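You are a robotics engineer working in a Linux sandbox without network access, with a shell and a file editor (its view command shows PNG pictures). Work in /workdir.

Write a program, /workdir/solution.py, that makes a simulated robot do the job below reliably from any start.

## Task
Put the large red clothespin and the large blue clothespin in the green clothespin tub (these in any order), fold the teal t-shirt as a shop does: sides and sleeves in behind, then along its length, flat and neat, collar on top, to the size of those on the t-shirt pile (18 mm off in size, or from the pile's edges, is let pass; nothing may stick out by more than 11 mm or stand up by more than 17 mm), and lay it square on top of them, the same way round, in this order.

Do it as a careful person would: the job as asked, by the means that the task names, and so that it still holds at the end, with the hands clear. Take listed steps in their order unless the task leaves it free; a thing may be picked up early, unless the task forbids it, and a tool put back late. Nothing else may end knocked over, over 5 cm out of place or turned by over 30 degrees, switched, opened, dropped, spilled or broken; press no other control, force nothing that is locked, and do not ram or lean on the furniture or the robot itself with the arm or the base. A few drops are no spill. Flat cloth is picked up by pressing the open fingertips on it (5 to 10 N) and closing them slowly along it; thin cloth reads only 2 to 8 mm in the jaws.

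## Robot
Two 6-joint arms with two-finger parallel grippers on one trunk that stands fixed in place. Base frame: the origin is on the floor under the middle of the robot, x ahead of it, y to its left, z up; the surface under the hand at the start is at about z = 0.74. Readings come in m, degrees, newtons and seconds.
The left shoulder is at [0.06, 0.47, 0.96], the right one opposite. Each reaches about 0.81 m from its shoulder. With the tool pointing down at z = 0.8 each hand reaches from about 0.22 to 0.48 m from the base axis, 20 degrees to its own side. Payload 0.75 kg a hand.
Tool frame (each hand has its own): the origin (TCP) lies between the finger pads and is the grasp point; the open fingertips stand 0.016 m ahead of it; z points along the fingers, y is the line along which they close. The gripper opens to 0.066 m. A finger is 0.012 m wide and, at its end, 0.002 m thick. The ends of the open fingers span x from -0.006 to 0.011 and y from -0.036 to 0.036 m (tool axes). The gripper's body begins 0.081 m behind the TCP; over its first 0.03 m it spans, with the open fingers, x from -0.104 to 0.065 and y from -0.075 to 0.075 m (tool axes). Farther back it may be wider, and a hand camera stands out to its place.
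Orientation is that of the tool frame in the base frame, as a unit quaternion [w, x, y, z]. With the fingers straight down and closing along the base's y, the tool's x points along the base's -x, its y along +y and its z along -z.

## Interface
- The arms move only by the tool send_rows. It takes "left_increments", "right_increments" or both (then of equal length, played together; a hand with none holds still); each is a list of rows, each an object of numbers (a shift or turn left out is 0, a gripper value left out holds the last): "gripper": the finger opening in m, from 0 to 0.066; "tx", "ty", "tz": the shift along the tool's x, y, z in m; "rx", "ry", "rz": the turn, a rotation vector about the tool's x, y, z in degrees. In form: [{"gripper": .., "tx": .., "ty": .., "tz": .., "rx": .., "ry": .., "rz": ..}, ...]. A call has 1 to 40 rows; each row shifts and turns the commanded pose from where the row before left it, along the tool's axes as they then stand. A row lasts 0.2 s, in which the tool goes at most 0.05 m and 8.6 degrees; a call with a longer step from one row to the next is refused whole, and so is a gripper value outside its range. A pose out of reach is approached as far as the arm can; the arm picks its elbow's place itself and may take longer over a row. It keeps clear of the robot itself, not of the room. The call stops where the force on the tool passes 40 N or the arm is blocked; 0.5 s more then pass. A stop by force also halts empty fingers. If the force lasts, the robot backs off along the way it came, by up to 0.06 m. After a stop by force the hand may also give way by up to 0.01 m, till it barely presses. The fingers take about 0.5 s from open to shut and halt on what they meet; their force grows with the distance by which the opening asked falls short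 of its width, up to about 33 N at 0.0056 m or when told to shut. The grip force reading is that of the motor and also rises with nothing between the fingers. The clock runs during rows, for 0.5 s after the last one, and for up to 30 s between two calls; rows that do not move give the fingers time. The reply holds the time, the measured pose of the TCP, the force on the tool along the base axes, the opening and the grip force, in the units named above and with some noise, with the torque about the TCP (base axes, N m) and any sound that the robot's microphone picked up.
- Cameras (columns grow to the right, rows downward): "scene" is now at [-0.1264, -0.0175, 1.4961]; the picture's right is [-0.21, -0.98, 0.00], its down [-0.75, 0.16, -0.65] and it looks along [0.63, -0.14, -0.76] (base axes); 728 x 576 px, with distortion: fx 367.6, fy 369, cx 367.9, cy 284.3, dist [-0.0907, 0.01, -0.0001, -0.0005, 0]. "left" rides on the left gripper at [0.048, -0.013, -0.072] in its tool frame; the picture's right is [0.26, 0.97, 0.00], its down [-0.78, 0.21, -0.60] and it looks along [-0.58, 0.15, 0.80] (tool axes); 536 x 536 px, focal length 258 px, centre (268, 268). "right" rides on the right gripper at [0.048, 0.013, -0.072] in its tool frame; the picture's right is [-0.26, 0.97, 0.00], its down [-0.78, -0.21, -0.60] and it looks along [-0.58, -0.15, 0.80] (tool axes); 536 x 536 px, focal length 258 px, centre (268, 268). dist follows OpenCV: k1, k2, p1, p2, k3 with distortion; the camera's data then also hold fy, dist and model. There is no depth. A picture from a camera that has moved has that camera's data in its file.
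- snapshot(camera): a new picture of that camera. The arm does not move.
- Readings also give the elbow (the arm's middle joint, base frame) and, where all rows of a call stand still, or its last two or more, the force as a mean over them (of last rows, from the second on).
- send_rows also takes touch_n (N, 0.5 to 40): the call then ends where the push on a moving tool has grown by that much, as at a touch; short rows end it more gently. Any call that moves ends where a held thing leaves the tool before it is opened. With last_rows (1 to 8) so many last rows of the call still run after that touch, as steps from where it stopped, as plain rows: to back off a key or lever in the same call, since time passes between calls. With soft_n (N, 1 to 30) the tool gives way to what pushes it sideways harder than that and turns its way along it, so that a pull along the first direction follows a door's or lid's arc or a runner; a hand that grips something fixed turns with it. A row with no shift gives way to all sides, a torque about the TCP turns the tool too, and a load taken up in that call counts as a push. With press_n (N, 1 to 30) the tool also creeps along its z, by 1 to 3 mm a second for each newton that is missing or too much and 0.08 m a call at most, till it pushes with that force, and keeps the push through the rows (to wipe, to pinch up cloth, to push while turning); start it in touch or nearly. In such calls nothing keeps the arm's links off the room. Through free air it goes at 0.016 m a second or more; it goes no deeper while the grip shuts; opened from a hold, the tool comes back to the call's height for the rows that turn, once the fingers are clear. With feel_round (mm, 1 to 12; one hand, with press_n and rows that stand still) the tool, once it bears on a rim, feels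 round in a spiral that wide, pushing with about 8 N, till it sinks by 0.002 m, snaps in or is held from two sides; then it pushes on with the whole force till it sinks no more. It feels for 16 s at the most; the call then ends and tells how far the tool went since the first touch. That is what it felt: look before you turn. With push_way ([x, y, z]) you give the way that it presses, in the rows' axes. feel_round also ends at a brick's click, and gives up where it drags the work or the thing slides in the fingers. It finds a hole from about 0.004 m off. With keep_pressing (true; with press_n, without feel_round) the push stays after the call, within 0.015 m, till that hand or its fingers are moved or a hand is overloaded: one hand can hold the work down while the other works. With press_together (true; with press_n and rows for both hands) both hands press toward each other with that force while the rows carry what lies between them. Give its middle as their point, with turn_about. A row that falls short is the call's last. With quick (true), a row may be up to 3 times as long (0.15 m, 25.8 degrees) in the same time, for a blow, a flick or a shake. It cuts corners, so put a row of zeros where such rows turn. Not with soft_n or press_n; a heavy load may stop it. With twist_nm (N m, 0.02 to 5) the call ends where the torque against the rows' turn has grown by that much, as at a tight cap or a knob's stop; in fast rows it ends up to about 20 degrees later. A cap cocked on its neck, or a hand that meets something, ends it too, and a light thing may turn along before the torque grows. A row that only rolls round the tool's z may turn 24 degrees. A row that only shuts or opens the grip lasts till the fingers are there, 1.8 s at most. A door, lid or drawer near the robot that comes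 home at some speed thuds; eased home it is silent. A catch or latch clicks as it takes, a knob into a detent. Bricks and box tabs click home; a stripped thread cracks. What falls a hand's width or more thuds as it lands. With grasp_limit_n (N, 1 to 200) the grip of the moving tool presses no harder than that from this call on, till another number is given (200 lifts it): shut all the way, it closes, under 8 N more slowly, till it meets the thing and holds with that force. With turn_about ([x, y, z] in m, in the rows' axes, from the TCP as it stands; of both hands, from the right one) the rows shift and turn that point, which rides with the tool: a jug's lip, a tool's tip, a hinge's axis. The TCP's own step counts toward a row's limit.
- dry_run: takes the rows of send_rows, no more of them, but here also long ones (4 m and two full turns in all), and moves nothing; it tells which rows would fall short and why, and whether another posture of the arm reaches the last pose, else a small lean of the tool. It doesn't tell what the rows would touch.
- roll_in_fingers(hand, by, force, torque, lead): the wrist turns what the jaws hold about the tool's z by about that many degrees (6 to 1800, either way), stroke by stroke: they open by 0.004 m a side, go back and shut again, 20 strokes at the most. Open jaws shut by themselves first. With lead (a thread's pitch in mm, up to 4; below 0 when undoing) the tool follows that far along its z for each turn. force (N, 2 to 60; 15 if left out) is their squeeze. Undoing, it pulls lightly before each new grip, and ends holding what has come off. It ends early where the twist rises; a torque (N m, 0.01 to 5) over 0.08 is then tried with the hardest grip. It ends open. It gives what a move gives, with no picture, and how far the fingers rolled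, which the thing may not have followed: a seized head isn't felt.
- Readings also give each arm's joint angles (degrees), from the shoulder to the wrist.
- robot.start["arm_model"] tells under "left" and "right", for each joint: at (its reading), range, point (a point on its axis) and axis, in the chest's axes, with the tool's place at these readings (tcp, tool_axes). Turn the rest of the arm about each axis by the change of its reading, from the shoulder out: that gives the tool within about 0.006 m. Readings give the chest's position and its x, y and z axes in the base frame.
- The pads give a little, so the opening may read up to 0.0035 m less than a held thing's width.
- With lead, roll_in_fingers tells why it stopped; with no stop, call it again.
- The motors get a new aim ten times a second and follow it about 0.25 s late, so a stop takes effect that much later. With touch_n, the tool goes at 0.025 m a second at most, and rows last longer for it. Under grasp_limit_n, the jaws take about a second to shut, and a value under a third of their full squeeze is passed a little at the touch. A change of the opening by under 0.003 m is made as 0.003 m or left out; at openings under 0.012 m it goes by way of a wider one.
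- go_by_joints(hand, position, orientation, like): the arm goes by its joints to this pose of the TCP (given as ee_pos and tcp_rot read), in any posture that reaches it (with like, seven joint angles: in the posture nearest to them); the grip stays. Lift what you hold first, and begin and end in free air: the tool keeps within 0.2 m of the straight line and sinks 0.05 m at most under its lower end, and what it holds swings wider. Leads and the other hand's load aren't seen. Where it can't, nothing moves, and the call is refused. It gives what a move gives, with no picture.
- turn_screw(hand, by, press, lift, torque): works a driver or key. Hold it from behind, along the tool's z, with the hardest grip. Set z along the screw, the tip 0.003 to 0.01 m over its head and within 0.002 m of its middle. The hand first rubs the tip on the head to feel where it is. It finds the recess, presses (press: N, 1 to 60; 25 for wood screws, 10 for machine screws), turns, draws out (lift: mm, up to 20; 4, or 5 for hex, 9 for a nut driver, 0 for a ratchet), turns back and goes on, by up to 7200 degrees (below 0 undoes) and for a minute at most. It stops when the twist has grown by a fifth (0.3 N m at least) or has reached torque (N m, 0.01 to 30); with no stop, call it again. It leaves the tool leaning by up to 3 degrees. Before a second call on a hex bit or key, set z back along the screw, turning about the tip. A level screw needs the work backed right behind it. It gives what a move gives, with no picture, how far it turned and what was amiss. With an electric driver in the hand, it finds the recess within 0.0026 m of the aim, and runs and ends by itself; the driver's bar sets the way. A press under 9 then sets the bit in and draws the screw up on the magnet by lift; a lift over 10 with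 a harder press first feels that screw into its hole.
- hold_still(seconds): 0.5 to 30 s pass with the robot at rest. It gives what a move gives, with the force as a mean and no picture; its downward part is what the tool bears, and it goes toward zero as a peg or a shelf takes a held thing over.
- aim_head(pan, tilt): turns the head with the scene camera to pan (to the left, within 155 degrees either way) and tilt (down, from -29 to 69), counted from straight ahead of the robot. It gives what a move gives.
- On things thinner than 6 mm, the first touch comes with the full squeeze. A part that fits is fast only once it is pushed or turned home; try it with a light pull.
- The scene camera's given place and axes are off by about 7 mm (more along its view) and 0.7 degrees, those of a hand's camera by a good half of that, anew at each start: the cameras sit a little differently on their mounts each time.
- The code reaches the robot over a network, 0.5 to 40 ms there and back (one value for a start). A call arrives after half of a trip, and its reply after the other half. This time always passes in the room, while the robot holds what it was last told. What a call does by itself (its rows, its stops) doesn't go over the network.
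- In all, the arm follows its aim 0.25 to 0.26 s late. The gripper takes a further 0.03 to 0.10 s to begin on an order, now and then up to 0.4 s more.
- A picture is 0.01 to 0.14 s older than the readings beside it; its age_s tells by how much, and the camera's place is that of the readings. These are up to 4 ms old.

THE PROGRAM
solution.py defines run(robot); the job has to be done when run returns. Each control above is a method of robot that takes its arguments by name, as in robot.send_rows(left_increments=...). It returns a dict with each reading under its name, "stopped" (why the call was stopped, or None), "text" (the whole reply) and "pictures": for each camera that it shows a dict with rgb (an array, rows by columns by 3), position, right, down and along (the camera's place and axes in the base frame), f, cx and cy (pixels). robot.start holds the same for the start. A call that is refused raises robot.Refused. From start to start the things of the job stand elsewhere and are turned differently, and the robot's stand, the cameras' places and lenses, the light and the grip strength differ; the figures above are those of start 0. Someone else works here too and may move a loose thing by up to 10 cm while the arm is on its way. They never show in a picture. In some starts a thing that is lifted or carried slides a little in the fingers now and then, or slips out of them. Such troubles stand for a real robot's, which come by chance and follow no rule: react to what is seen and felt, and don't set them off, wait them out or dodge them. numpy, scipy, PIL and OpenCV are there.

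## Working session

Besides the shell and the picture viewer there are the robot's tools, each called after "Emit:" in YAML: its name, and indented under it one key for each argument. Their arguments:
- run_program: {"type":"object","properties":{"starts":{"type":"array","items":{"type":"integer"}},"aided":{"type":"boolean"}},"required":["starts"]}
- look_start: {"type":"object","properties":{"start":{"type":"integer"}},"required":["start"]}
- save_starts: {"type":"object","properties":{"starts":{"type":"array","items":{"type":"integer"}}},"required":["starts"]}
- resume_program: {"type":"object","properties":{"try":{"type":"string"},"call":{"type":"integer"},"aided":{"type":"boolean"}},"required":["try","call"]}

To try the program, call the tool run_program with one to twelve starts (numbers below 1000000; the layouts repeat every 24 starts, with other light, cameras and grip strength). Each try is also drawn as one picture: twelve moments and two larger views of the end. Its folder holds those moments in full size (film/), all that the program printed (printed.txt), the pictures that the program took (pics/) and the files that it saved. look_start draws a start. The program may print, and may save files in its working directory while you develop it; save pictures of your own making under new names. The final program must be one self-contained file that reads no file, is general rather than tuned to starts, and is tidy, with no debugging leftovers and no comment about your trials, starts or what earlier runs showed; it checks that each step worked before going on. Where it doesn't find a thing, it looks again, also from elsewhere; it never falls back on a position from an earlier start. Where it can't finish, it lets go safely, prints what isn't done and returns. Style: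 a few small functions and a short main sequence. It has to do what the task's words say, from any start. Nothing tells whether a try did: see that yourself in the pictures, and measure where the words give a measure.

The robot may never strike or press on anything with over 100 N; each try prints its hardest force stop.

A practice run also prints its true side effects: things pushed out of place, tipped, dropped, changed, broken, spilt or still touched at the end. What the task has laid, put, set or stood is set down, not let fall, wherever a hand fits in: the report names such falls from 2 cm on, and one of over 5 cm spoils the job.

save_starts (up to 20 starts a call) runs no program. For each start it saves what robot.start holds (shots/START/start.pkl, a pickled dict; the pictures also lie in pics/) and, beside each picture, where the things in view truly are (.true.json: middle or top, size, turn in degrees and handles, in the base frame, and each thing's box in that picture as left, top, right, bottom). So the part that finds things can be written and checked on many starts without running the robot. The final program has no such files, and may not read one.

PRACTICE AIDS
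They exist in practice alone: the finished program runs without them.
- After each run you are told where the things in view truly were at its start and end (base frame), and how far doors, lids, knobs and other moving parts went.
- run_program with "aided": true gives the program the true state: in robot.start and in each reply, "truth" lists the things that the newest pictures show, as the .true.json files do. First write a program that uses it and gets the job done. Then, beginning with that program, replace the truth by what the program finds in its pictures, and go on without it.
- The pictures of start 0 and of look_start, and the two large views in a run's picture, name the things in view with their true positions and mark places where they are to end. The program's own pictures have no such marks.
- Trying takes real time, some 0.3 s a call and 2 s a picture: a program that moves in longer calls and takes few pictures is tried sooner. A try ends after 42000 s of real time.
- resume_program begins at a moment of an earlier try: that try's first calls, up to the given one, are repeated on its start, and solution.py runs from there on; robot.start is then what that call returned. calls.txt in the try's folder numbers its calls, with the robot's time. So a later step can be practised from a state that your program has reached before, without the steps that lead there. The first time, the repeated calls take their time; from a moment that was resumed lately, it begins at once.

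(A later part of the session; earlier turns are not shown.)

```bash
cd /workdir; cat src/c_arms.py
```

```text
# ---------------------------------------------------------------- the arms

def leg(poses, opening=None, step=0.045, rows=1):
    """A straight move of hands to their poses; hands that are only named stay where they are."""
    return poses if isinstance(poses, dict) else dict.fromkeys(poses), opening, step, rows


def rows_needed(start, goal, step):
    way = np.linspace(start, goal, 5)
    turn = 4 * max(np.degrees((rot(a).inv() * rot(b)).magnitude()) for a, b in zip(way, way[1:]))
    return int(np.ceil(max(np.linalg.norm((goal - start)[:3]) / step, turn / 8)))


def row(start, goal):
    back = rot(start).inv()
    numbers = *back.apply((goal - start)[:3]), *(back * rot(goal)).as_rotvec(degrees=True)
    return dict(zip(('tx', 'ty', 'tz', 'rx', 'ry', 'rz'), map(float, numbers)))


class Arms:
    """The robot, with the poses that it was last told and what is known of its cameras' errors."""

    def __init__(self, robot):
        self.robot, self.reading, self.errors = robot, robot.start, []
        self.aim = {h: self.pose(h) for h in HANDS}
        pictures = robot.start['pictures']
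        self.white = {camera: white_of(pic['rgb']) for camera, pic in pictures.items()}
        self.mount = {h: mount_error(pictures[h], self.pose(h), self.width(h)) for h in HANDS}

    def pose(self, hand):
        turn = Rot.from_quat(np.roll(self.reading[hand + '_tcp_rot'], -1))
        return pose_from(hand, self.reading[hand + '_ee_pos'], turn)

    def width(self, hand):
        return min(self.reading[hand + '_grip_width'], 0.066)

    def holds(self, hand):
        return 0.0008 < self.width(hand) < 0.02

    def look(self, camera='scene'):
        pic = {**self.robot.snapshot(camera=camera)['pictures'][camera], 'camera': camera, 'white': self.white[camera]}
        if camera == 'scene':
            error = np.median(self.errors[-7:] or [np.zeros(3)], axis=0)
        else:
            error = self.mount[camera] @ [pic['right'], pic['down'], pic['along']]
        return {**pic, 'error': error, 'position': pic['position'] + error}

    def learn(self, pic, off):
        """Notes that a hand found a thing so far from where the picture showed it."""
        if pic['camera'] == 'scene' and np.linalg.norm(off) < 0.035:
            self.errors.append(pic['error'] + off)

    def play(self, *legs):
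        """Plays the legs one after the other; a leg that is out of reach is followed as far as it goes."""
        rows = {h: [] for h in HANDS if any(h in poses for poses, *_ in legs)}
        widths, ends_at = {h: self.width(h) for h in rows}, [0]
        for poses, opening, step, count in legs:
            goals = {h: self.aim[h] if poses.get(h) is None else poses[h] for h in rows}
            count = max(count, *(rows_needed(self.aim[h], goals[h], step) for h in rows))
            for h in rows:
                way = np.linspace(self.aim[h], goals[h], count + 1)
                rows[h] += map(row, way, way[1:])
                if h in poses and opening is not None and abs(opening - widths[h]) > 0.001:
                    for one, width in zip(rows[h][-count:], np.linspace(widths[h], opening, count + 1)[1:]):
                        one['gripper'] = widths[h] = float(width)
            self.aim.update(goals)
            ends_at.append(ends_at[-1] + count)
        for first in range(0, ends_at[-1], 40):
            self.reading = self.robot.send_rows(**{h + '_increments': rows[h][first:first + 40] for h in rows})
            short = re.search(r'out of reach.*?row (\d+)', self.reading['text'])
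            if short or self.reading['stopped']:
                self.aim.update({h: self.pose(h) for h in rows})
                need(not self.reading['stopped'], self.reading['stopped'])
                done = np.searchsorted(ends_at, first + int(short[1]))
                return self.play(leg(list(legs[done - 1][0]), legs[done - 1][1]), *legs[done:])


def raised(poses, by):
    return {h: moved(h, pose, UP * by) for h, pose in poses.items()}


def park(arms, hands=HANDS):
    arms.play(leg(raised({h: arms.aim[h] for h in hands}, 0.07)),
              leg({h: pose_at([0.33, 0.5 * SIDE[h], 1.0], 0) for h in hands}))


def let_go(arms, opening=0.035, hands=HANDS):
    arms.play(leg({h: shifted(arms.aim[h], UP * 0.003) for h in hands}, opening, rows=2))
    park(arms, hands)


def trail(arms, hand):
    """Lets the cloth hang from one hand and draws it out over the table toward that hand's side."""
    side, yaw = SIDE[hand], arms.aim[hand][3]
    way = ((0.44, 0.05, 1.0), (0.42, -0.07, 1.28), (0.42, -0.07, 1.28), (0.4, 0.17, 1.07), (0.38, 0.38, 0.86))
    arms.play(*(leg({hand: reach(hand, [x, y * side, z], near_angle(yaw, -40 * side, 360), 20)}, rows=2) for x, y, z in way))


def put_down(arms):
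    """After a miss: lowers whatever is still held, lets go and clears the view."""
    holding = [h for h in HANDS if arms.holds(h)]
    with suppress(Miss):
        if len(holding) == 1 and arms.aim[holding[0]][2] > 0.87:
            let_go(arms, hands=[OTHER[holding[0]]])
            trail(arms, holding[0])
        if holding:
            arms.play(leg({h: moved(h, arms.aim[h], UP * min(0, 0.765 - arms.aim[h][2])) for h in holding}, step=0.02))
    with suppress(Miss):
        let_go(arms)


def attempt(arms, tries, step, *args):
    for tries_left in reversed(range(tries)):
        try:
            return step(arms, *args)
        except Miss:
            put_down(arms)
            if not tries_left:
                raise


# ---------------------------------------------------------------- clothespins and tub

def find(arms, colour, site):
    """A picture that shows a rigid thing, and its place; the hands' cameras help where the head's does not see it."""
    for camera in ('scene', *HANDS):
        if camera in HANDS:
            arms.play(leg({camera: reach(camera, [0.42, 0.22 * SIDE[camera], 1.05], 0)}))
        pic = arms.look(camera)
        if camera in HANDS:
            park(arms, [camera])
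        place = locate(pic, colour, GRID[:, GRID[0, :, 1] < site.left])
        if place:
            return pic, place
    raise Miss(f'nothing {colour} is seen')


def take(arms, pose, lift, thinnest):
    poses = {'left': shifted(pose, at(arms.aim['left'] - arms.pose('left'), 0) * 0.5)}
    arms.play(leg(raised(poses, 0.03)), leg(poses, step=0.015), leg(['left'], 0.0), leg(raised(poses, lift), step=0.03))
    need(thinnest < arms.width('left') < 0.022, 'the grip is empty')


def take_pin(arms, site, colour):
    """Comes down on a clothespin, looking at it again from two heights, and lifts it."""
    def on_pin(middle, yaw):
        return reach('left', at(middle, 0.757), near_angle(yaw, radial('left', middle)))

    pic, seen = find(arms, colour, site)
    pin = seen
    for height in (0.09, 0.035):
        poses = {'left': on_pin(*pin)}
        arms.play(leg(raised(poses, 0.09), 0.045), leg(raised(poses, height)))
        pin = locate(arms.look('left'), colour, pin[0] + square(90, CELL))
        need(pin, f'the {colour} clothespin is not where it was seen')
    arms.learn(pic, pin[0] - seen[0])
    take(arms, on_pin(*pin), 0.075, 0.01)


def over_tub(arms, site, tub, pose_for, opening=None):
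    """Brings the left hand over the tub and follows it if it has been moved meanwhile."""
    for _ in range(4):
        arms.play(leg(raised({'left': pose_for(*tub)}, 0.07), opening))
        before, tub = tub, locate(arms.look(), 'green', tub[0] + square(100, CELL))
        if tub is None:
            arms.play(leg({'left': reach('left', [0.32, site.left - 0.08, 0.85])}))
            tub = find(arms, 'green', site)[1]
        elif apart(before[0], tub[0]) < 0.025 and abs(near_angle(before[1] - tub[1], 0)) < 15:
            return tub
    raise Miss('the tub is not where it was seen')


def stow_pin(arms, site, colour, aside):
    def in_lane(middle, yaw):
        yaw = near_angle(yaw, radial('left', middle))
        pose = reach('left', at(middle + unit(yaw + 90) * aside, 0.759), yaw)
        return moved('left', pose, at(pose[4:], 0) * 0.0002)

    pic, tub = find(arms, 'green', site)
    if in_tub(pic, tub, colour):
        return
    take_pin(arms, site, colour)
    tub = over_tub(arms, site, tub, in_lane)
    need(arms.holds('left'), f'the {colour} clothespin slipped out')
    poses = {'left': shifted(in_lane(*tub), at(arms.aim['left'] - arms.pose('left'), 0) * 0.5)}
    arms.play(leg(raised(poses, 0.06)), leg(poses, step=0.02), leg(['left'], 0.025), leg(raised(poses, 0.09)))
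    need(in_tub(arms.look('left'), tub, colour), f'the {colour} clothespin is not in the tub')
    park(arms, ['left'])


def carry_tub(arms, site, goal):
    """Carries the tub by its nearer long wall, just clear of the table."""
    def on_wall(middle, yaw):
        way = radial('left', (middle + goal) / 2)
        wall = middle - unit(near_angle(yaw + 90, way)) * 0.046
        pose = moved('left', reach('left', at(wall, 0.777), near_angle(yaw, way)), goal - middle)
        return shifted(pose, middle - goal)

    tub = over_tub(arms, site, find(arms, 'green', site)[1], on_wall, 0.035)
    take(arms, on_wall(*tub), 0.015, 0.0008)
    poses = {'left': shifted(on_wall(*tub), goal - tub[0])}
    arms.play(leg(raised(poses, 0.015), step=0.03), leg(poses))
    let_go(arms, hands=['left'])
    need(apart(find(arms, 'green', site)[1][0], goal) < 0.025, 'the tub is not where it should be')
```

```bash
cd /workdir; cat src/d_shirt.py; cat dev/x.py; cat dev/hooks.py
```

```text
# ---------------------------------------------------------------- pinching cloth

def on_cloth(hand, point, yaw=None):
    """The fingertips on a point of the table, leaning if they can so that both touch it."""
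    way = radial(hand, point)
    if yaw is not None and abs(near_angle(yaw, way) - way) < 40:
        way = near_angle(yaw, way)
    return tips_over(reach(hand, at(point, TABLE + 0.012), yaw, toward=way), point)


def hover(arms, scene, poses, points, opening):
    """Holds the open hands just over the cloth and tells by how much each misses its point."""
    low = {h: landed(pose, opening, TABLE) for h, pose in poses.items()}
    arms.play(leg(raised(low, 0.075), opening), leg(raised(low, 0.024)))
    shifts = {}
    for hand, point in points.items():
        off = offset(scene, arms.look(hand), at(point, TABLE + 0.006), 'teal')
        arms.learn(scene, off)
        shifts[hand] = off + at(arms.aim[hand] - arms.pose(hand), 0) * 0.6
    return shifts


def nip(arms, poses, opening, press=0.01):
    """Presses the open fingertips on the cloth and closes them slowly along it."""
    def down(width, depth, **pace):
        return leg({h: landed(pose, width, TABLE - depth) for h, pose in poses.items()}, width, **pace)

    arms.play(down(opening, -0.015), down(opening, press - 0.003, step=0.015), down(0.014, press + 0.003, rows=3), down(0.0, press))


def reopen(arms, poses, opening):
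    arms.play(leg({h: shifted(arms.aim[h], UP * 0.008) for h in poses}, 0.03, rows=2),
              leg({h: landed(pose, opening, TABLE + 0.03) for h, pose in poses.items()}, opening))


def pinch(arms, scene, points, yaws=None, least=0.0015):
    """Takes the cloth at these points, with a wider bite where a hand has caught too little."""
    poses = {h: on_cloth(h, point, yaws and yaws[h]) for h, point in points.items()}
    shifts = hover(arms, scene, poses, points, 0.042)
    poses = {h: shifted(pose, shifts[h]) for h, pose in poses.items()}
    for opening in (0.042, 0.05, 0.058):
        nip(arms, poses, opening)
        poses = {h: pose for h, pose in poses.items() if arms.width(h) < least}
        if not poses or opening > 0.055:
            break
        reopen(arms, poses, opening + 0.008)
    need(all(map(arms.holds, points)), 'the fingers caught no cloth')
    return {h: point + shifts[h] for h, point in points.items()}


def carry(arms, *legs):
    arms.play(*legs)
    need(all(map(arms.holds, HANDS)), 'the t-shirt slipped out')


# ---------------------------------------------------------------- laying the shirt out

def lay_toward(arms, site):
    """Lifts the shirt between both hands and lays it down toward the robot."""
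    left, right = (at(tips(arms.aim[h]), 0) for h in HANDS)
    span, angle, yaws = apart(left, right), near_angle(heading(left - right), 90, 360), {h: arms.aim[h][3] for h in HANDS}

    def hold(point, z, part=1.0, lean=0):
        turn = (92 - angle) * part
        return leg(pair(point, span, angle + turn, z, {h: yaws[h] + turn / 2 for h in HANDS}, lean), step=0.04)

    carry(arms, hold((left + right) / 2, 0.9, 0.1), hold([0.48, site.y + 0.06], 1.15, 0.55, 20),
          hold([0.68, site.y], 1.2, lean=20), leg(HANDS, rows=2),
          *(hold([site.near + x, site.y], z) for x, z in ((0.36, 1.1), (0.18, 0.91), (0.04, 0.79), (0, 0.768))))
    let_go(arms)


def spread(arms, site, scene, outline):
    """Draws a heap out by a tip, takes the tip that trails and lays the shirt down between the two."""
    first = inward(tip(outline, 85), outline, 0.016)
    if apart(first, SHOULDER['left']) > 0.695:
        pinch(arms, scene, {'right': first})
        carry_on = reach('right', [0.45, 0.08, 0.775], arms.aim['right'][3])
        arms.play(leg(raised({'right': arms.aim['right']}, 0.05)), leg({'right': carry_on}, step=0.03))
        return let_go(arms, hands=['right'])
    pinch(arms, scene, {'left': first}, {'left': heading(first - outline.mean(0)) - 105})
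    trail(arms, 'left')
    scene = arms.look()
    outline = cloth(scene)
    pinch(arms, scene, {'right': inward(tip(outline, -125), outline, 0.012)})
    lay_toward(arms, site)


def turn_over(arms, site, scene, outline):
    """Lays a shirt that is spread askew down anew, by its far tip and the end that lies farther from it."""
    far = tip(outline, 0)
    end = max(tip(outline, 90), tip(outline, -90), key=lambda point: apart(point, far))
    points = sorted((inward(point, outline, 0.012) for point in (far, end)), key=lambda point: -point[1])
    pinch(arms, scene, dict(zip(HANDS, points)))
    lay_toward(arms, site)


def lay_by_hem(arms, site, scene, outline, angle):
    """Lets the shirt hang from the hem's corners and lays it down away from the robot."""
    corners = [inward(tip(outline, angle + 180 + aside), outline, 0.008) for aside in (-45, 45)]
    points = pinch(arms, scene, dict(zip(HANDS, sorted(corners, key=lambda point: -point[1]))))
    span, end = apart(*points.values()), min(site.near + 0.39, 0.685)
    way = ((0.47, 1.0, 20), (0.32, 1.27, 35), (0.2, 1.27, 35), (0.2, 1.27, 35), (0.28, 1.16, 25),
           (end - 0.17, 0.91, 20), (end - 0.04, 0.79, 20), (end, 0.765, 20))
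    carry(arms, *(leg(pair([x, site.y * (0.7 - x) / 0.5], span, 90, z, lean=lean), rows=2) for x, z, lean in way))
    let_go(arms)


def lay_by_side(arms, site, scene, outline, angle, side):
    """Takes one side by hem and shoulder and lays it nearest to the robot, the collar to the right."""
    corner, angle = side_line(outline, angle, side)
    u, v = unit(angle), unit(angle + 90) * side
    hem = corner - v * 0.016 + u * (ends(outline, corner, angle, -0.022 * side)[0] + 0.016)
    shoulder = corner - v * 0.027 + u * (ends(outline, corner, angle, -0.022 * side)[1] - 0.014)
    while apart(hem, SHOULDER['left']) > 0.68 and apart(hem, corner) < 0.08:
        hem = hem + u * 0.003
    while shoulder[0] < site.near and apart(shoulder, corner) > 0.33:
        shoulder = shoulder - u * 0.003
    pinch(arms, scene, {'left': hem, 'right': shoulder})
    lay_toward(arms, site)


def fold_lines(outline, angle):
    """The frame of a shirt that lies crosswise, taken from its far edge, and its neck (or None)."""
    corner, angle = side_line(outline, angle, 1)
    origin = corner - unit(angle + 90) * BODY_WIDTH / 2
    return origin, angle, collar(outline, origin, angle)


def next_move(scene, outline):
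    """The step and its arguments that bring the shirt nearer to lying flat and crosswise, front up."""
    angle, misfit = hem_angle(outline)
    if misfit < 0.008 and abs(angle + 90) < 30:
        origin, angle, neck = fold_lines(outline, angle)
        ready = neck is not None and abs((neck - origin) @ unit(angle + 90)) < 0.035 and front_rib(scene, neck, angle) > 0.035
        return None if ready else (lay_by_side, angle, 1)
    if misfit < 0.008 and abs(angle + 180) < 30 and np.ptp(outline @ unit(angle)) > 0.435:
        return lay_by_side, angle, -1
    if misfit < 0.011 and abs(near_angle(angle, 0)) < 60:
        return lay_by_hem, angle
    return (turn_over,) if np.ptp(outline[:, 1]) > 0.42 and np.ptp(outline[:, 0]) > 0.24 else (spread,)


def lay_out(arms, site):
    moves = []
    while len(moves) < 16:
        scene = arms.look()
        outline = cloth(scene)
        move = next_move(scene, outline)
        if move is None:
            return scene
        step, *args = (spread,) if moves[-3:] == [move[0]] * 3 else move
        moves.append(step)
        with suppress(Miss):
            attempt(arms, 1, step, site, scene, outline, *args)
    raise Miss('the t-shirt does not come to lie flat')


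# ---------------------------------------------------------------- folding

def fold_sides(arms, site, scene):
    """Lets the shirt hang from its far fold line and lays it down in a Z, so that both sides go in behind."""
    outline = cloth(scene)
    origin, angle, neck = fold_lines(outline, hem_angle(outline)[0])
    u, v = unit(angle), unit(angle + 90)
    lines = {'left': HALF_STRIP - 0.011, 'right': HALF_STRIP - 0.004}
    at_hem, at_shoulder = lines['left'], lines['right'] + np.clip((neck - origin) @ v, -0.02, 0.02)
    points = {'left': origin + v * at_hem + u * (ends(outline, origin, angle, at_hem)[0] + 0.014),
              'right': origin + v * at_shoulder + u * (ends(outline, origin, angle, at_shoulder)[1] - 0.017)}
    yaws = {'left': angle, 'right': angle + 180}
    points = pinch(arms, scene, points, yaws, 0.0033)
    span, middle = apart(*points.values()) + 0.014, sum(points.values()) / 2
    u, v = unit(STRIP_ANGLE), unit(STRIP_ANGLE + 90)
    hem = at([site.near + 0.105, min(0.125, site.left - 0.26)], 0.756) - u * 0.228
    homes = {'left': hem + v * lines['left'], 'right': hem + v * lines['right'] + u * span}
    backs = {'left': 0.13 - 3 * HALF_STRIP, 'right': 0.114 - 3 * HALF_STRIP}

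    def hold(back, x, z, step=0.03):
        z += (HALF_STRIP - 0.108) * (back == 1)
        return leg({h: reach(h, homes[h] + v * (back * backs[h] + x) + UP * z, STRIP_ANGLE + 90 - 90 * side)
                    for h, side in SIDE.items()}, step=step)

    carry(arms, leg(pair(middle - v * 0.04, span, angle + 180, 0.9, yaws), step=0.035), hold(0, -0.05, 0.39, 0.04),
          hold(1, 0.17, 0.41), leg(HANDS, rows=2), hold(1, 0.13, 0.385, 0.025), hold(1, 0.08, 0.355, 0.025),
          hold(1, 0, 0.275), hold(1, -0.085, 0.195), hold(1, -0.07, 0.165),
          hold(0.2, -0.085, 0.1), hold(0, -0.06, 0.05, 0.02), hold(0, 0, 0.012, 0.02))
    let_go(arms, 0.022)


def strip_of(scene):
    """Outline, direction and cross-fold middle of the shirt with its sides folded in."""
    outline = cloth(scene, TABLE + 0.008)
    corners, angles = zip(*(side_line(outline, STRIP_ANGLE, side, 0.08, 0.36) for side in (1, -1)))
    origin, angle = np.mean(corners, 0), np.mean(angles)
    length = ((outline - origin) @ unit(angle)).max()
    need(length > SHIRT_LENGTH - 0.03 and np.ptp(outline @ unit(angle + 90)) < PILE_WIDTH + 0.03, 'the sides are not folded in')
    return outline, angle, origin + unit(angle) * (length - 0.247)


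def take_middle(arms, scene):
    """Pinches all layers of the strip on its cross fold, a hand near each edge."""
    outline, angle, middle = strip_of(scene)
    v = unit(angle + 90)
    for hand, aside in zip(('right', 'left'), ends(outline, middle, angle + 90, 0)):
        edge = middle + v * aside

        def pose(inset):
            return straddling(hand, at(edge - v * SIDE[hand] * inset, TABLE - 0.004), angle, 14, 0, (1, 3.5, 1.2))

        shift = hover(arms, scene, {hand: pose(0.025)}, {hand: edge}, BITE)[hand]
        poses = {hand: shifted(pose(INSET), shift)}
        for press in (0.01, 0.013, 0.016):
            nip(arms, poses, BITE, press)
            if 0.0063 < arms.width(hand) < 0.014 or press > 0.015:
                break
            reopen(arms, poses, BITE)
        need(arms.holds(hand), 'the fingers caught no cloth')
        if hand == 'right':
            arms.play(leg({hand: straddling(hand, at(tips(arms.aim[hand]), TABLE + 0.012), angle, 50, 0, (2, 1, 2))}))
    return angle


def lay_on_pile(arms, angle, pile):
    """Lifts the strip, which folds it in half, and draws it over the pile with the hem's half below."""
    left, right = (tips(arms.aim[h]) for h in HANDS)
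    middle, span, (centre, yaw) = (left + right) / 2, (left - right) @ unit(angle + 90), pile

    def hold(point, z, to, outs=(30, 48), pitch=0, step=0.03, wider=0.012):
        return leg({h: straddling(h, at(point, z) + unit(to + 90) * side * (span + wider) / 2, to, out,
                                  pitch * (0.45 if side > 0 else 1), (1.5, 1, 2))
                    for (h, side), out in zip(SIDE.items(), outs)}, step=step)

    def over(along, height, pitch, step=0.022):
        return hold(centre + unit(yaw) * (along - PILE_LENGTH / 2), PILE_TOP + height, yaw, (35, 45 - pitch / 2), pitch, step)

    carry(arms, hold(middle, 0.82, angle, (14, 50), step=0.02, wider=0.004), hold(middle, 1.02, angle + 8, (16, 50)),
          hold([0.43, 0.05], 1.05, -35), hold([0.46, -0.02], 1.055, yaw - 10), over(0.255, 0.272, 0, 0.03), leg(HANDS, rows=2))
    carry(arms, over(0.255, 0.235, 0), over(0.235, 0.2, 5), over(0.17, 0.145, 15), over(0.09, 0.08, 28),
          over(0.03, 0.035, 35), over(0.008, 0.018, 35, 0.015))
    arms.play(leg(HANDS, 0.024, rows=3),
              leg({h: moved(h, arms.aim[h], UP * 0.007 - rot(arms.aim[h]).apply(UP) * 0.035) for h in HANDS}, step=0.014))
    park(arms)


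# ---------------------------------------------------------------- the pile

def see_pile(arms, colour='orange', z=PILE_TOP):
    arms.play(leg({'right': reach('right', [0.6, -0.6, 1.12], 0)}))
    return cloth(arms.look(), z, colour, GRID[GRID[:, 0, 0] < 0.85][:, GRID[0, :, 1] < 0.05])


def push_pile(arms, pile, goal, lean):
    """Pushes the pile's side with both fingertips, along the arc that ends at the goal."""
    (centre, yaw), turn = pile, goal[1] - pile[1]
    chord = (goal[0] - centre) / np.sinc(turn / 360)
    along, across = chord @ unit(yaw + turn / 2), chord @ unit(yaw + turn / 2 + 90)
    side = np.copysign(1, across)
    lever = np.clip((0.008 * np.radians(turn) - side * PILE_WIDTH / 2 * along) / (side * max(abs(across), 0.01)), -0.06, 0.06)

    def at_side(part, gap, height=0.002):
        now, mean = yaw + turn * part, yaw + turn * part / 2
        point = centre + (unit(mean) * along + unit(mean + 90) * across) * part * np.sinc(part * turn / 360)
        point = point + unit(now) * lever - unit(now + 90) * side * (PILE_WIDTH / 2 + gap)
        pose = moved('right', pose_at(at(point, 0.76), now + 90 * side, lean, now + 90 * side), toward=now)
        opening = min(0.066, 0.007 / (1e-6 + abs(rot(pose).apply([0, 1, 0])[2])))
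        pose = landed(tips_over(pose, point), opening, TABLE + 0.002)
        return leg({'right': moved('right', pose, UP * (height - 0.002))}, opening, 0.02 if height < 0.01 else 0.045)

    arms.play(at_side(0, 0.043, 0.12), at_side(0, 0.043), *(at_side(part, 0.012) for part in np.linspace(0, 1, 8)),
              at_side(1, 0.037), at_side(1, 0.037, 0.12))


def move_pile(arms, pile, goal, within, covered=False):
    for _ in range(3):
        if abs((goal[0] - pile[0]) @ unit(pile[1] + 90)) < within:
            break
        push_pile(arms, pile, goal, 22 if covered else 15)
        pile = box(see_pile(arms, 'teal', PILE_TOP + 0.012) if covered else see_pile(arms))
    return pile


def fold_onto_pile(arms, site):
    fold_sides(arms, site, lay_out(arms, site))
    scene = arms.look()
    outline = strip_of(scene)[0]
    home = box(see_pile(arms))
    pile = move_pile(arms, home, (at([site.near + 0.118, outline[:, 1].min() - 0.122], 0), 18), 0.012)
    try:
        attempt(arms, 1, lambda arms: lay_on_pile(arms, take_middle(arms, scene), pile))
    except Miss:
        move_pile(arms, pile, home, 0.02)
        raise
    return pile, home


# ---------------------------------------------------------------- the job

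class Site:
    """The table's left edge, and the nearest x and the middle y of the room in which the shirt is laid out."""

    def __init__(self, arms):
        front, self.left = table_edges(arms.look())
        self.near = max(0.285, front + 0.028)
        self.y = np.clip(see_pile(arms)[:, 1].max() + 0.29, 0, 0.06)
        park(arms, ['right'])


def run(robot):
    arms = Arms(robot)
    todo = ['put the clothespins in the tub', 'fold the t-shirt onto the pile', 'put the pile back', 'put the tub back']
    try:
        robot.aim_head(pan=0, tilt=46)
        park(arms)
        site = Site(arms)
        attempt(arms, 4, stow_pin, site, 'red', -0.014)
        attempt(arms, 4, stow_pin, site, 'blue', 0.014)
        todo.pop(0)
        tub_home = find(arms, 'green', site)[1][0]
        aside = min(0.43, site.left - 0.08)
        attempt(arms, 3, carry_tub, site, at([0.83 - 0.4 * aside, aside], 0))
        pile, home = attempt(arms, 3, fold_onto_pile, site)
        todo.pop(0)
        move_pile(arms, pile, home, 0.02, covered=True)
        todo.pop(0)
        attempt(arms, 3, carry_tub, site, tub_home)
    except (Miss, robot.Refused) as trouble:
        put_down(arms)
        print(f'Not done: {"; ".join(todo)} ({trouble})')

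def experiment():
    global HALF_STRIP, INSET, BITE, lay_on_pile, attempt
    V = {0: (0.095, 0.042, 0.062), 1: (0.089, 0.042, 0.062), 3: (0.101, 0.042, 0.062), 4: (0.095, 0.032, 0.062),
         5: (0.089, 0.032, 0.062), 6: (0.095, 0.05, 0.066), 7: (0.101, 0.05, 0.066), 10: (0.095, 0.042, 0.066),
         15: (0.089, 0.05, 0.066), 16: (0.095, 0.042, 0.062), 17: (0.101, 0.032, 0.062), 23: (0.095, 0.05, 0.062)}
    HALF_STRIP, INSET, BITE = V.get(DEV.layout, V[0])
    log('VARIANT', HALF_STRIP, INSET, BITE)
    _lay, _attempt = lay_on_pile, attempt
    def lay_on_pile(arms, angle, pile):
        _lay(arms, angle, pile)
        arms.look('scene', 'end0')
        c, yaw = pile
        with suppress(Miss):
            p = pose_at(at(c + unit(yaw + 90) * 0.23, 0.778), yaw - 90, 25, yaw - 90)
            arms.play(leg({'left': moved('left', p, UP * 0.1)}, 0.066), leg({'left': moved('left', p)}))
            arms.look('left', 'side0')
            park(arms, ['left'])
    def attempt(arms, tries, step, *args):
        return _attempt(arms, 1 if step.__name__ == 'fold_onto_pile' else tries, step, *args)

# ================================================================ development hooks
import sys, time
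LAYOUT = {(0.553, 0.215): 0, (0.531, 0.215): 1, (0.615, 0.159): 2, (0.46, 0.087): 3, (0.554, 0.218): 4, (0.544, 0.256): 5, (0.586, 0.096): 6, (0.534, 0.153): 7, (0.541, 0.194): 8, (0.449, 0.037): 9, (0.465, 0.265): 10, (0.522, 0.044): 11, (0.604, 0.17): 12, (0.545, 0.276): 13, (0.592, 0.271): 14, (0.564, 0.336): 15, (0.532, 0.129): 16, (0.576, 0.312): 17, (0.461, 0.0): 18, (0.631, 0.127): 19, (0.571, 0.119): 20, (0.639, 0.137): 21, (0.577, 0.123): 22, (0.463, 0.253): 23}
DEV = type('Dev', (), dict(n=0, t0=time.time(), truth=None, tags={}, arms=None, layout=None))

def log(*a):
    with open('log.txt', 'a') as f: f.write(' '.join(str(np.round(x, 3)) if isinstance(x, (np.ndarray, float)) else str(x) for x in a) + '\n')

class Spy:
    def __init__(s, robot): s.robot, s.start, s.Refused = robot, robot.start, robot.Refused
    def __getattr__(s, name):
        def call(**kw):
            r = getattr(s.robot, name)(**kw); DEV.n += 1
            for t in r.get('truth', []):
                if 'teal' in t['name']: DEV.truth = t
            if name == 'send_rows':
                A = DEV.arms; A.reading = r
                for h in HANDS:
                    if h + '_increments' in kw:
                        p = A.pose(h)
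                        log(f"#{DEV.n} t={r['t']} r={time.time()-DEV.t0:.0f} {h[0]} {np.round(p[:3],3)} {np.round(p[3:]).astype(int)} err={np.round((p-A.aim[h])[:3]*1000).astype(int)} F={r[h+'_wrist_force']} w={A.width(h)}")
                x = ' | '.join(l for l in r['text'].split('\n') if not l.startswith(('left_', 'right_', 'chest', 'head', 'stops so far', 'left joints', 'right joints', 't:')))
                if x: log('   !!', x[:220])
            return r
        return call

_look, _init = Arms.look, Arms.__init__
def _new_init(s, robot):
    DEV.arms = s; _init(s, robot)
def _new_look(s, camera='scene', tag=None):
    pic = _look(s, camera)
    if tag is None:
        f = sys._getframe(1)
        while f.f_code.co_name in ('hover', 'pinch', 'wrapped'): f = f.f_back
        name = f.f_code.co_name.replace('_', '') + ('' if camera == 'scene' else camera[0].upper())
        DEV.tags[name] = DEV.tags.get(name, -1) + 1; tag = f'{name}{DEV.tags[name]}'
    t = DEV.truth
    log(f"#{DEV.n} snap {camera} {tag}", *([f"own={t['own_corners']} neck={t['neck']} open={t['lies_open']} top={t['top_z']}", t.get('corners') if tag.startswith('end') else ''] if t and camera == 'scene' else []), pic['error'] if camera == 'scene' else '')
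    np.savez_compressed(f'tag_{tag}.npz', **{k: np.array(v) for k, v in pic.items() if k in ('white', 'rgb', 'position', 'right', 'down', 'along', 'f', 'fy', 'cx', 'cy', 'dist')})
    return pic
Arms.look, Arms.__init__ = _new_look, _new_init

def brief(x):
    if isinstance(x, np.ndarray): return np.round(x, 3).tolist() if x.size < 7 else '[..]'
    if isinstance(x, (float, np.floating)): return round(float(x), 3)
    if isinstance(x, dict): return 'pic' if 'rgb' in x else {k: brief(v) for k, v in x.items()}
    if isinstance(x, (tuple, list)): return [brief(v) for v in x]
    if isinstance(x, Arms): return 'A'
    if hasattr(x, '__name__'): return x.__name__
    return brief(vars(x)) if hasattr(x, '__dict__') else x

def trace(name, enter=True):
    f = globals()[name]
    def wrapped(*a, **k):
        if enter: log('>>', name, brief(a[1:]))
        try: r = f(*a, **k)
        except Miss as m:
            log('MISS', name, m); raise
        if r is not None or not enter: log('<<', name, brief(r))
        return r
    wrapped.__name__ = name; globals()[name] = wrapped

def start_tracing():
    for n in 'stow_pin carry_tub spread turn_over lay_by_hem lay_by_side fold_sides take_middle lay_on_pile push_pile put_down pinch'.split(): trace(n)
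    for n in 'locate in_tub offset hem_angle fold_lines front_rib box strip_of table_edges'.split(): trace(n, False)

_run = run
def run(robot):
    T = {t['name']: t for t in robot.start.get('truth', [])}
    if 'peg tub' in T: DEV.layout = LAYOUT.get(tuple(T['peg tub']['top'][:2]))
    if 'experiment' in globals(): experiment()
    start_tracing()
    _run(Spy(robot))
```

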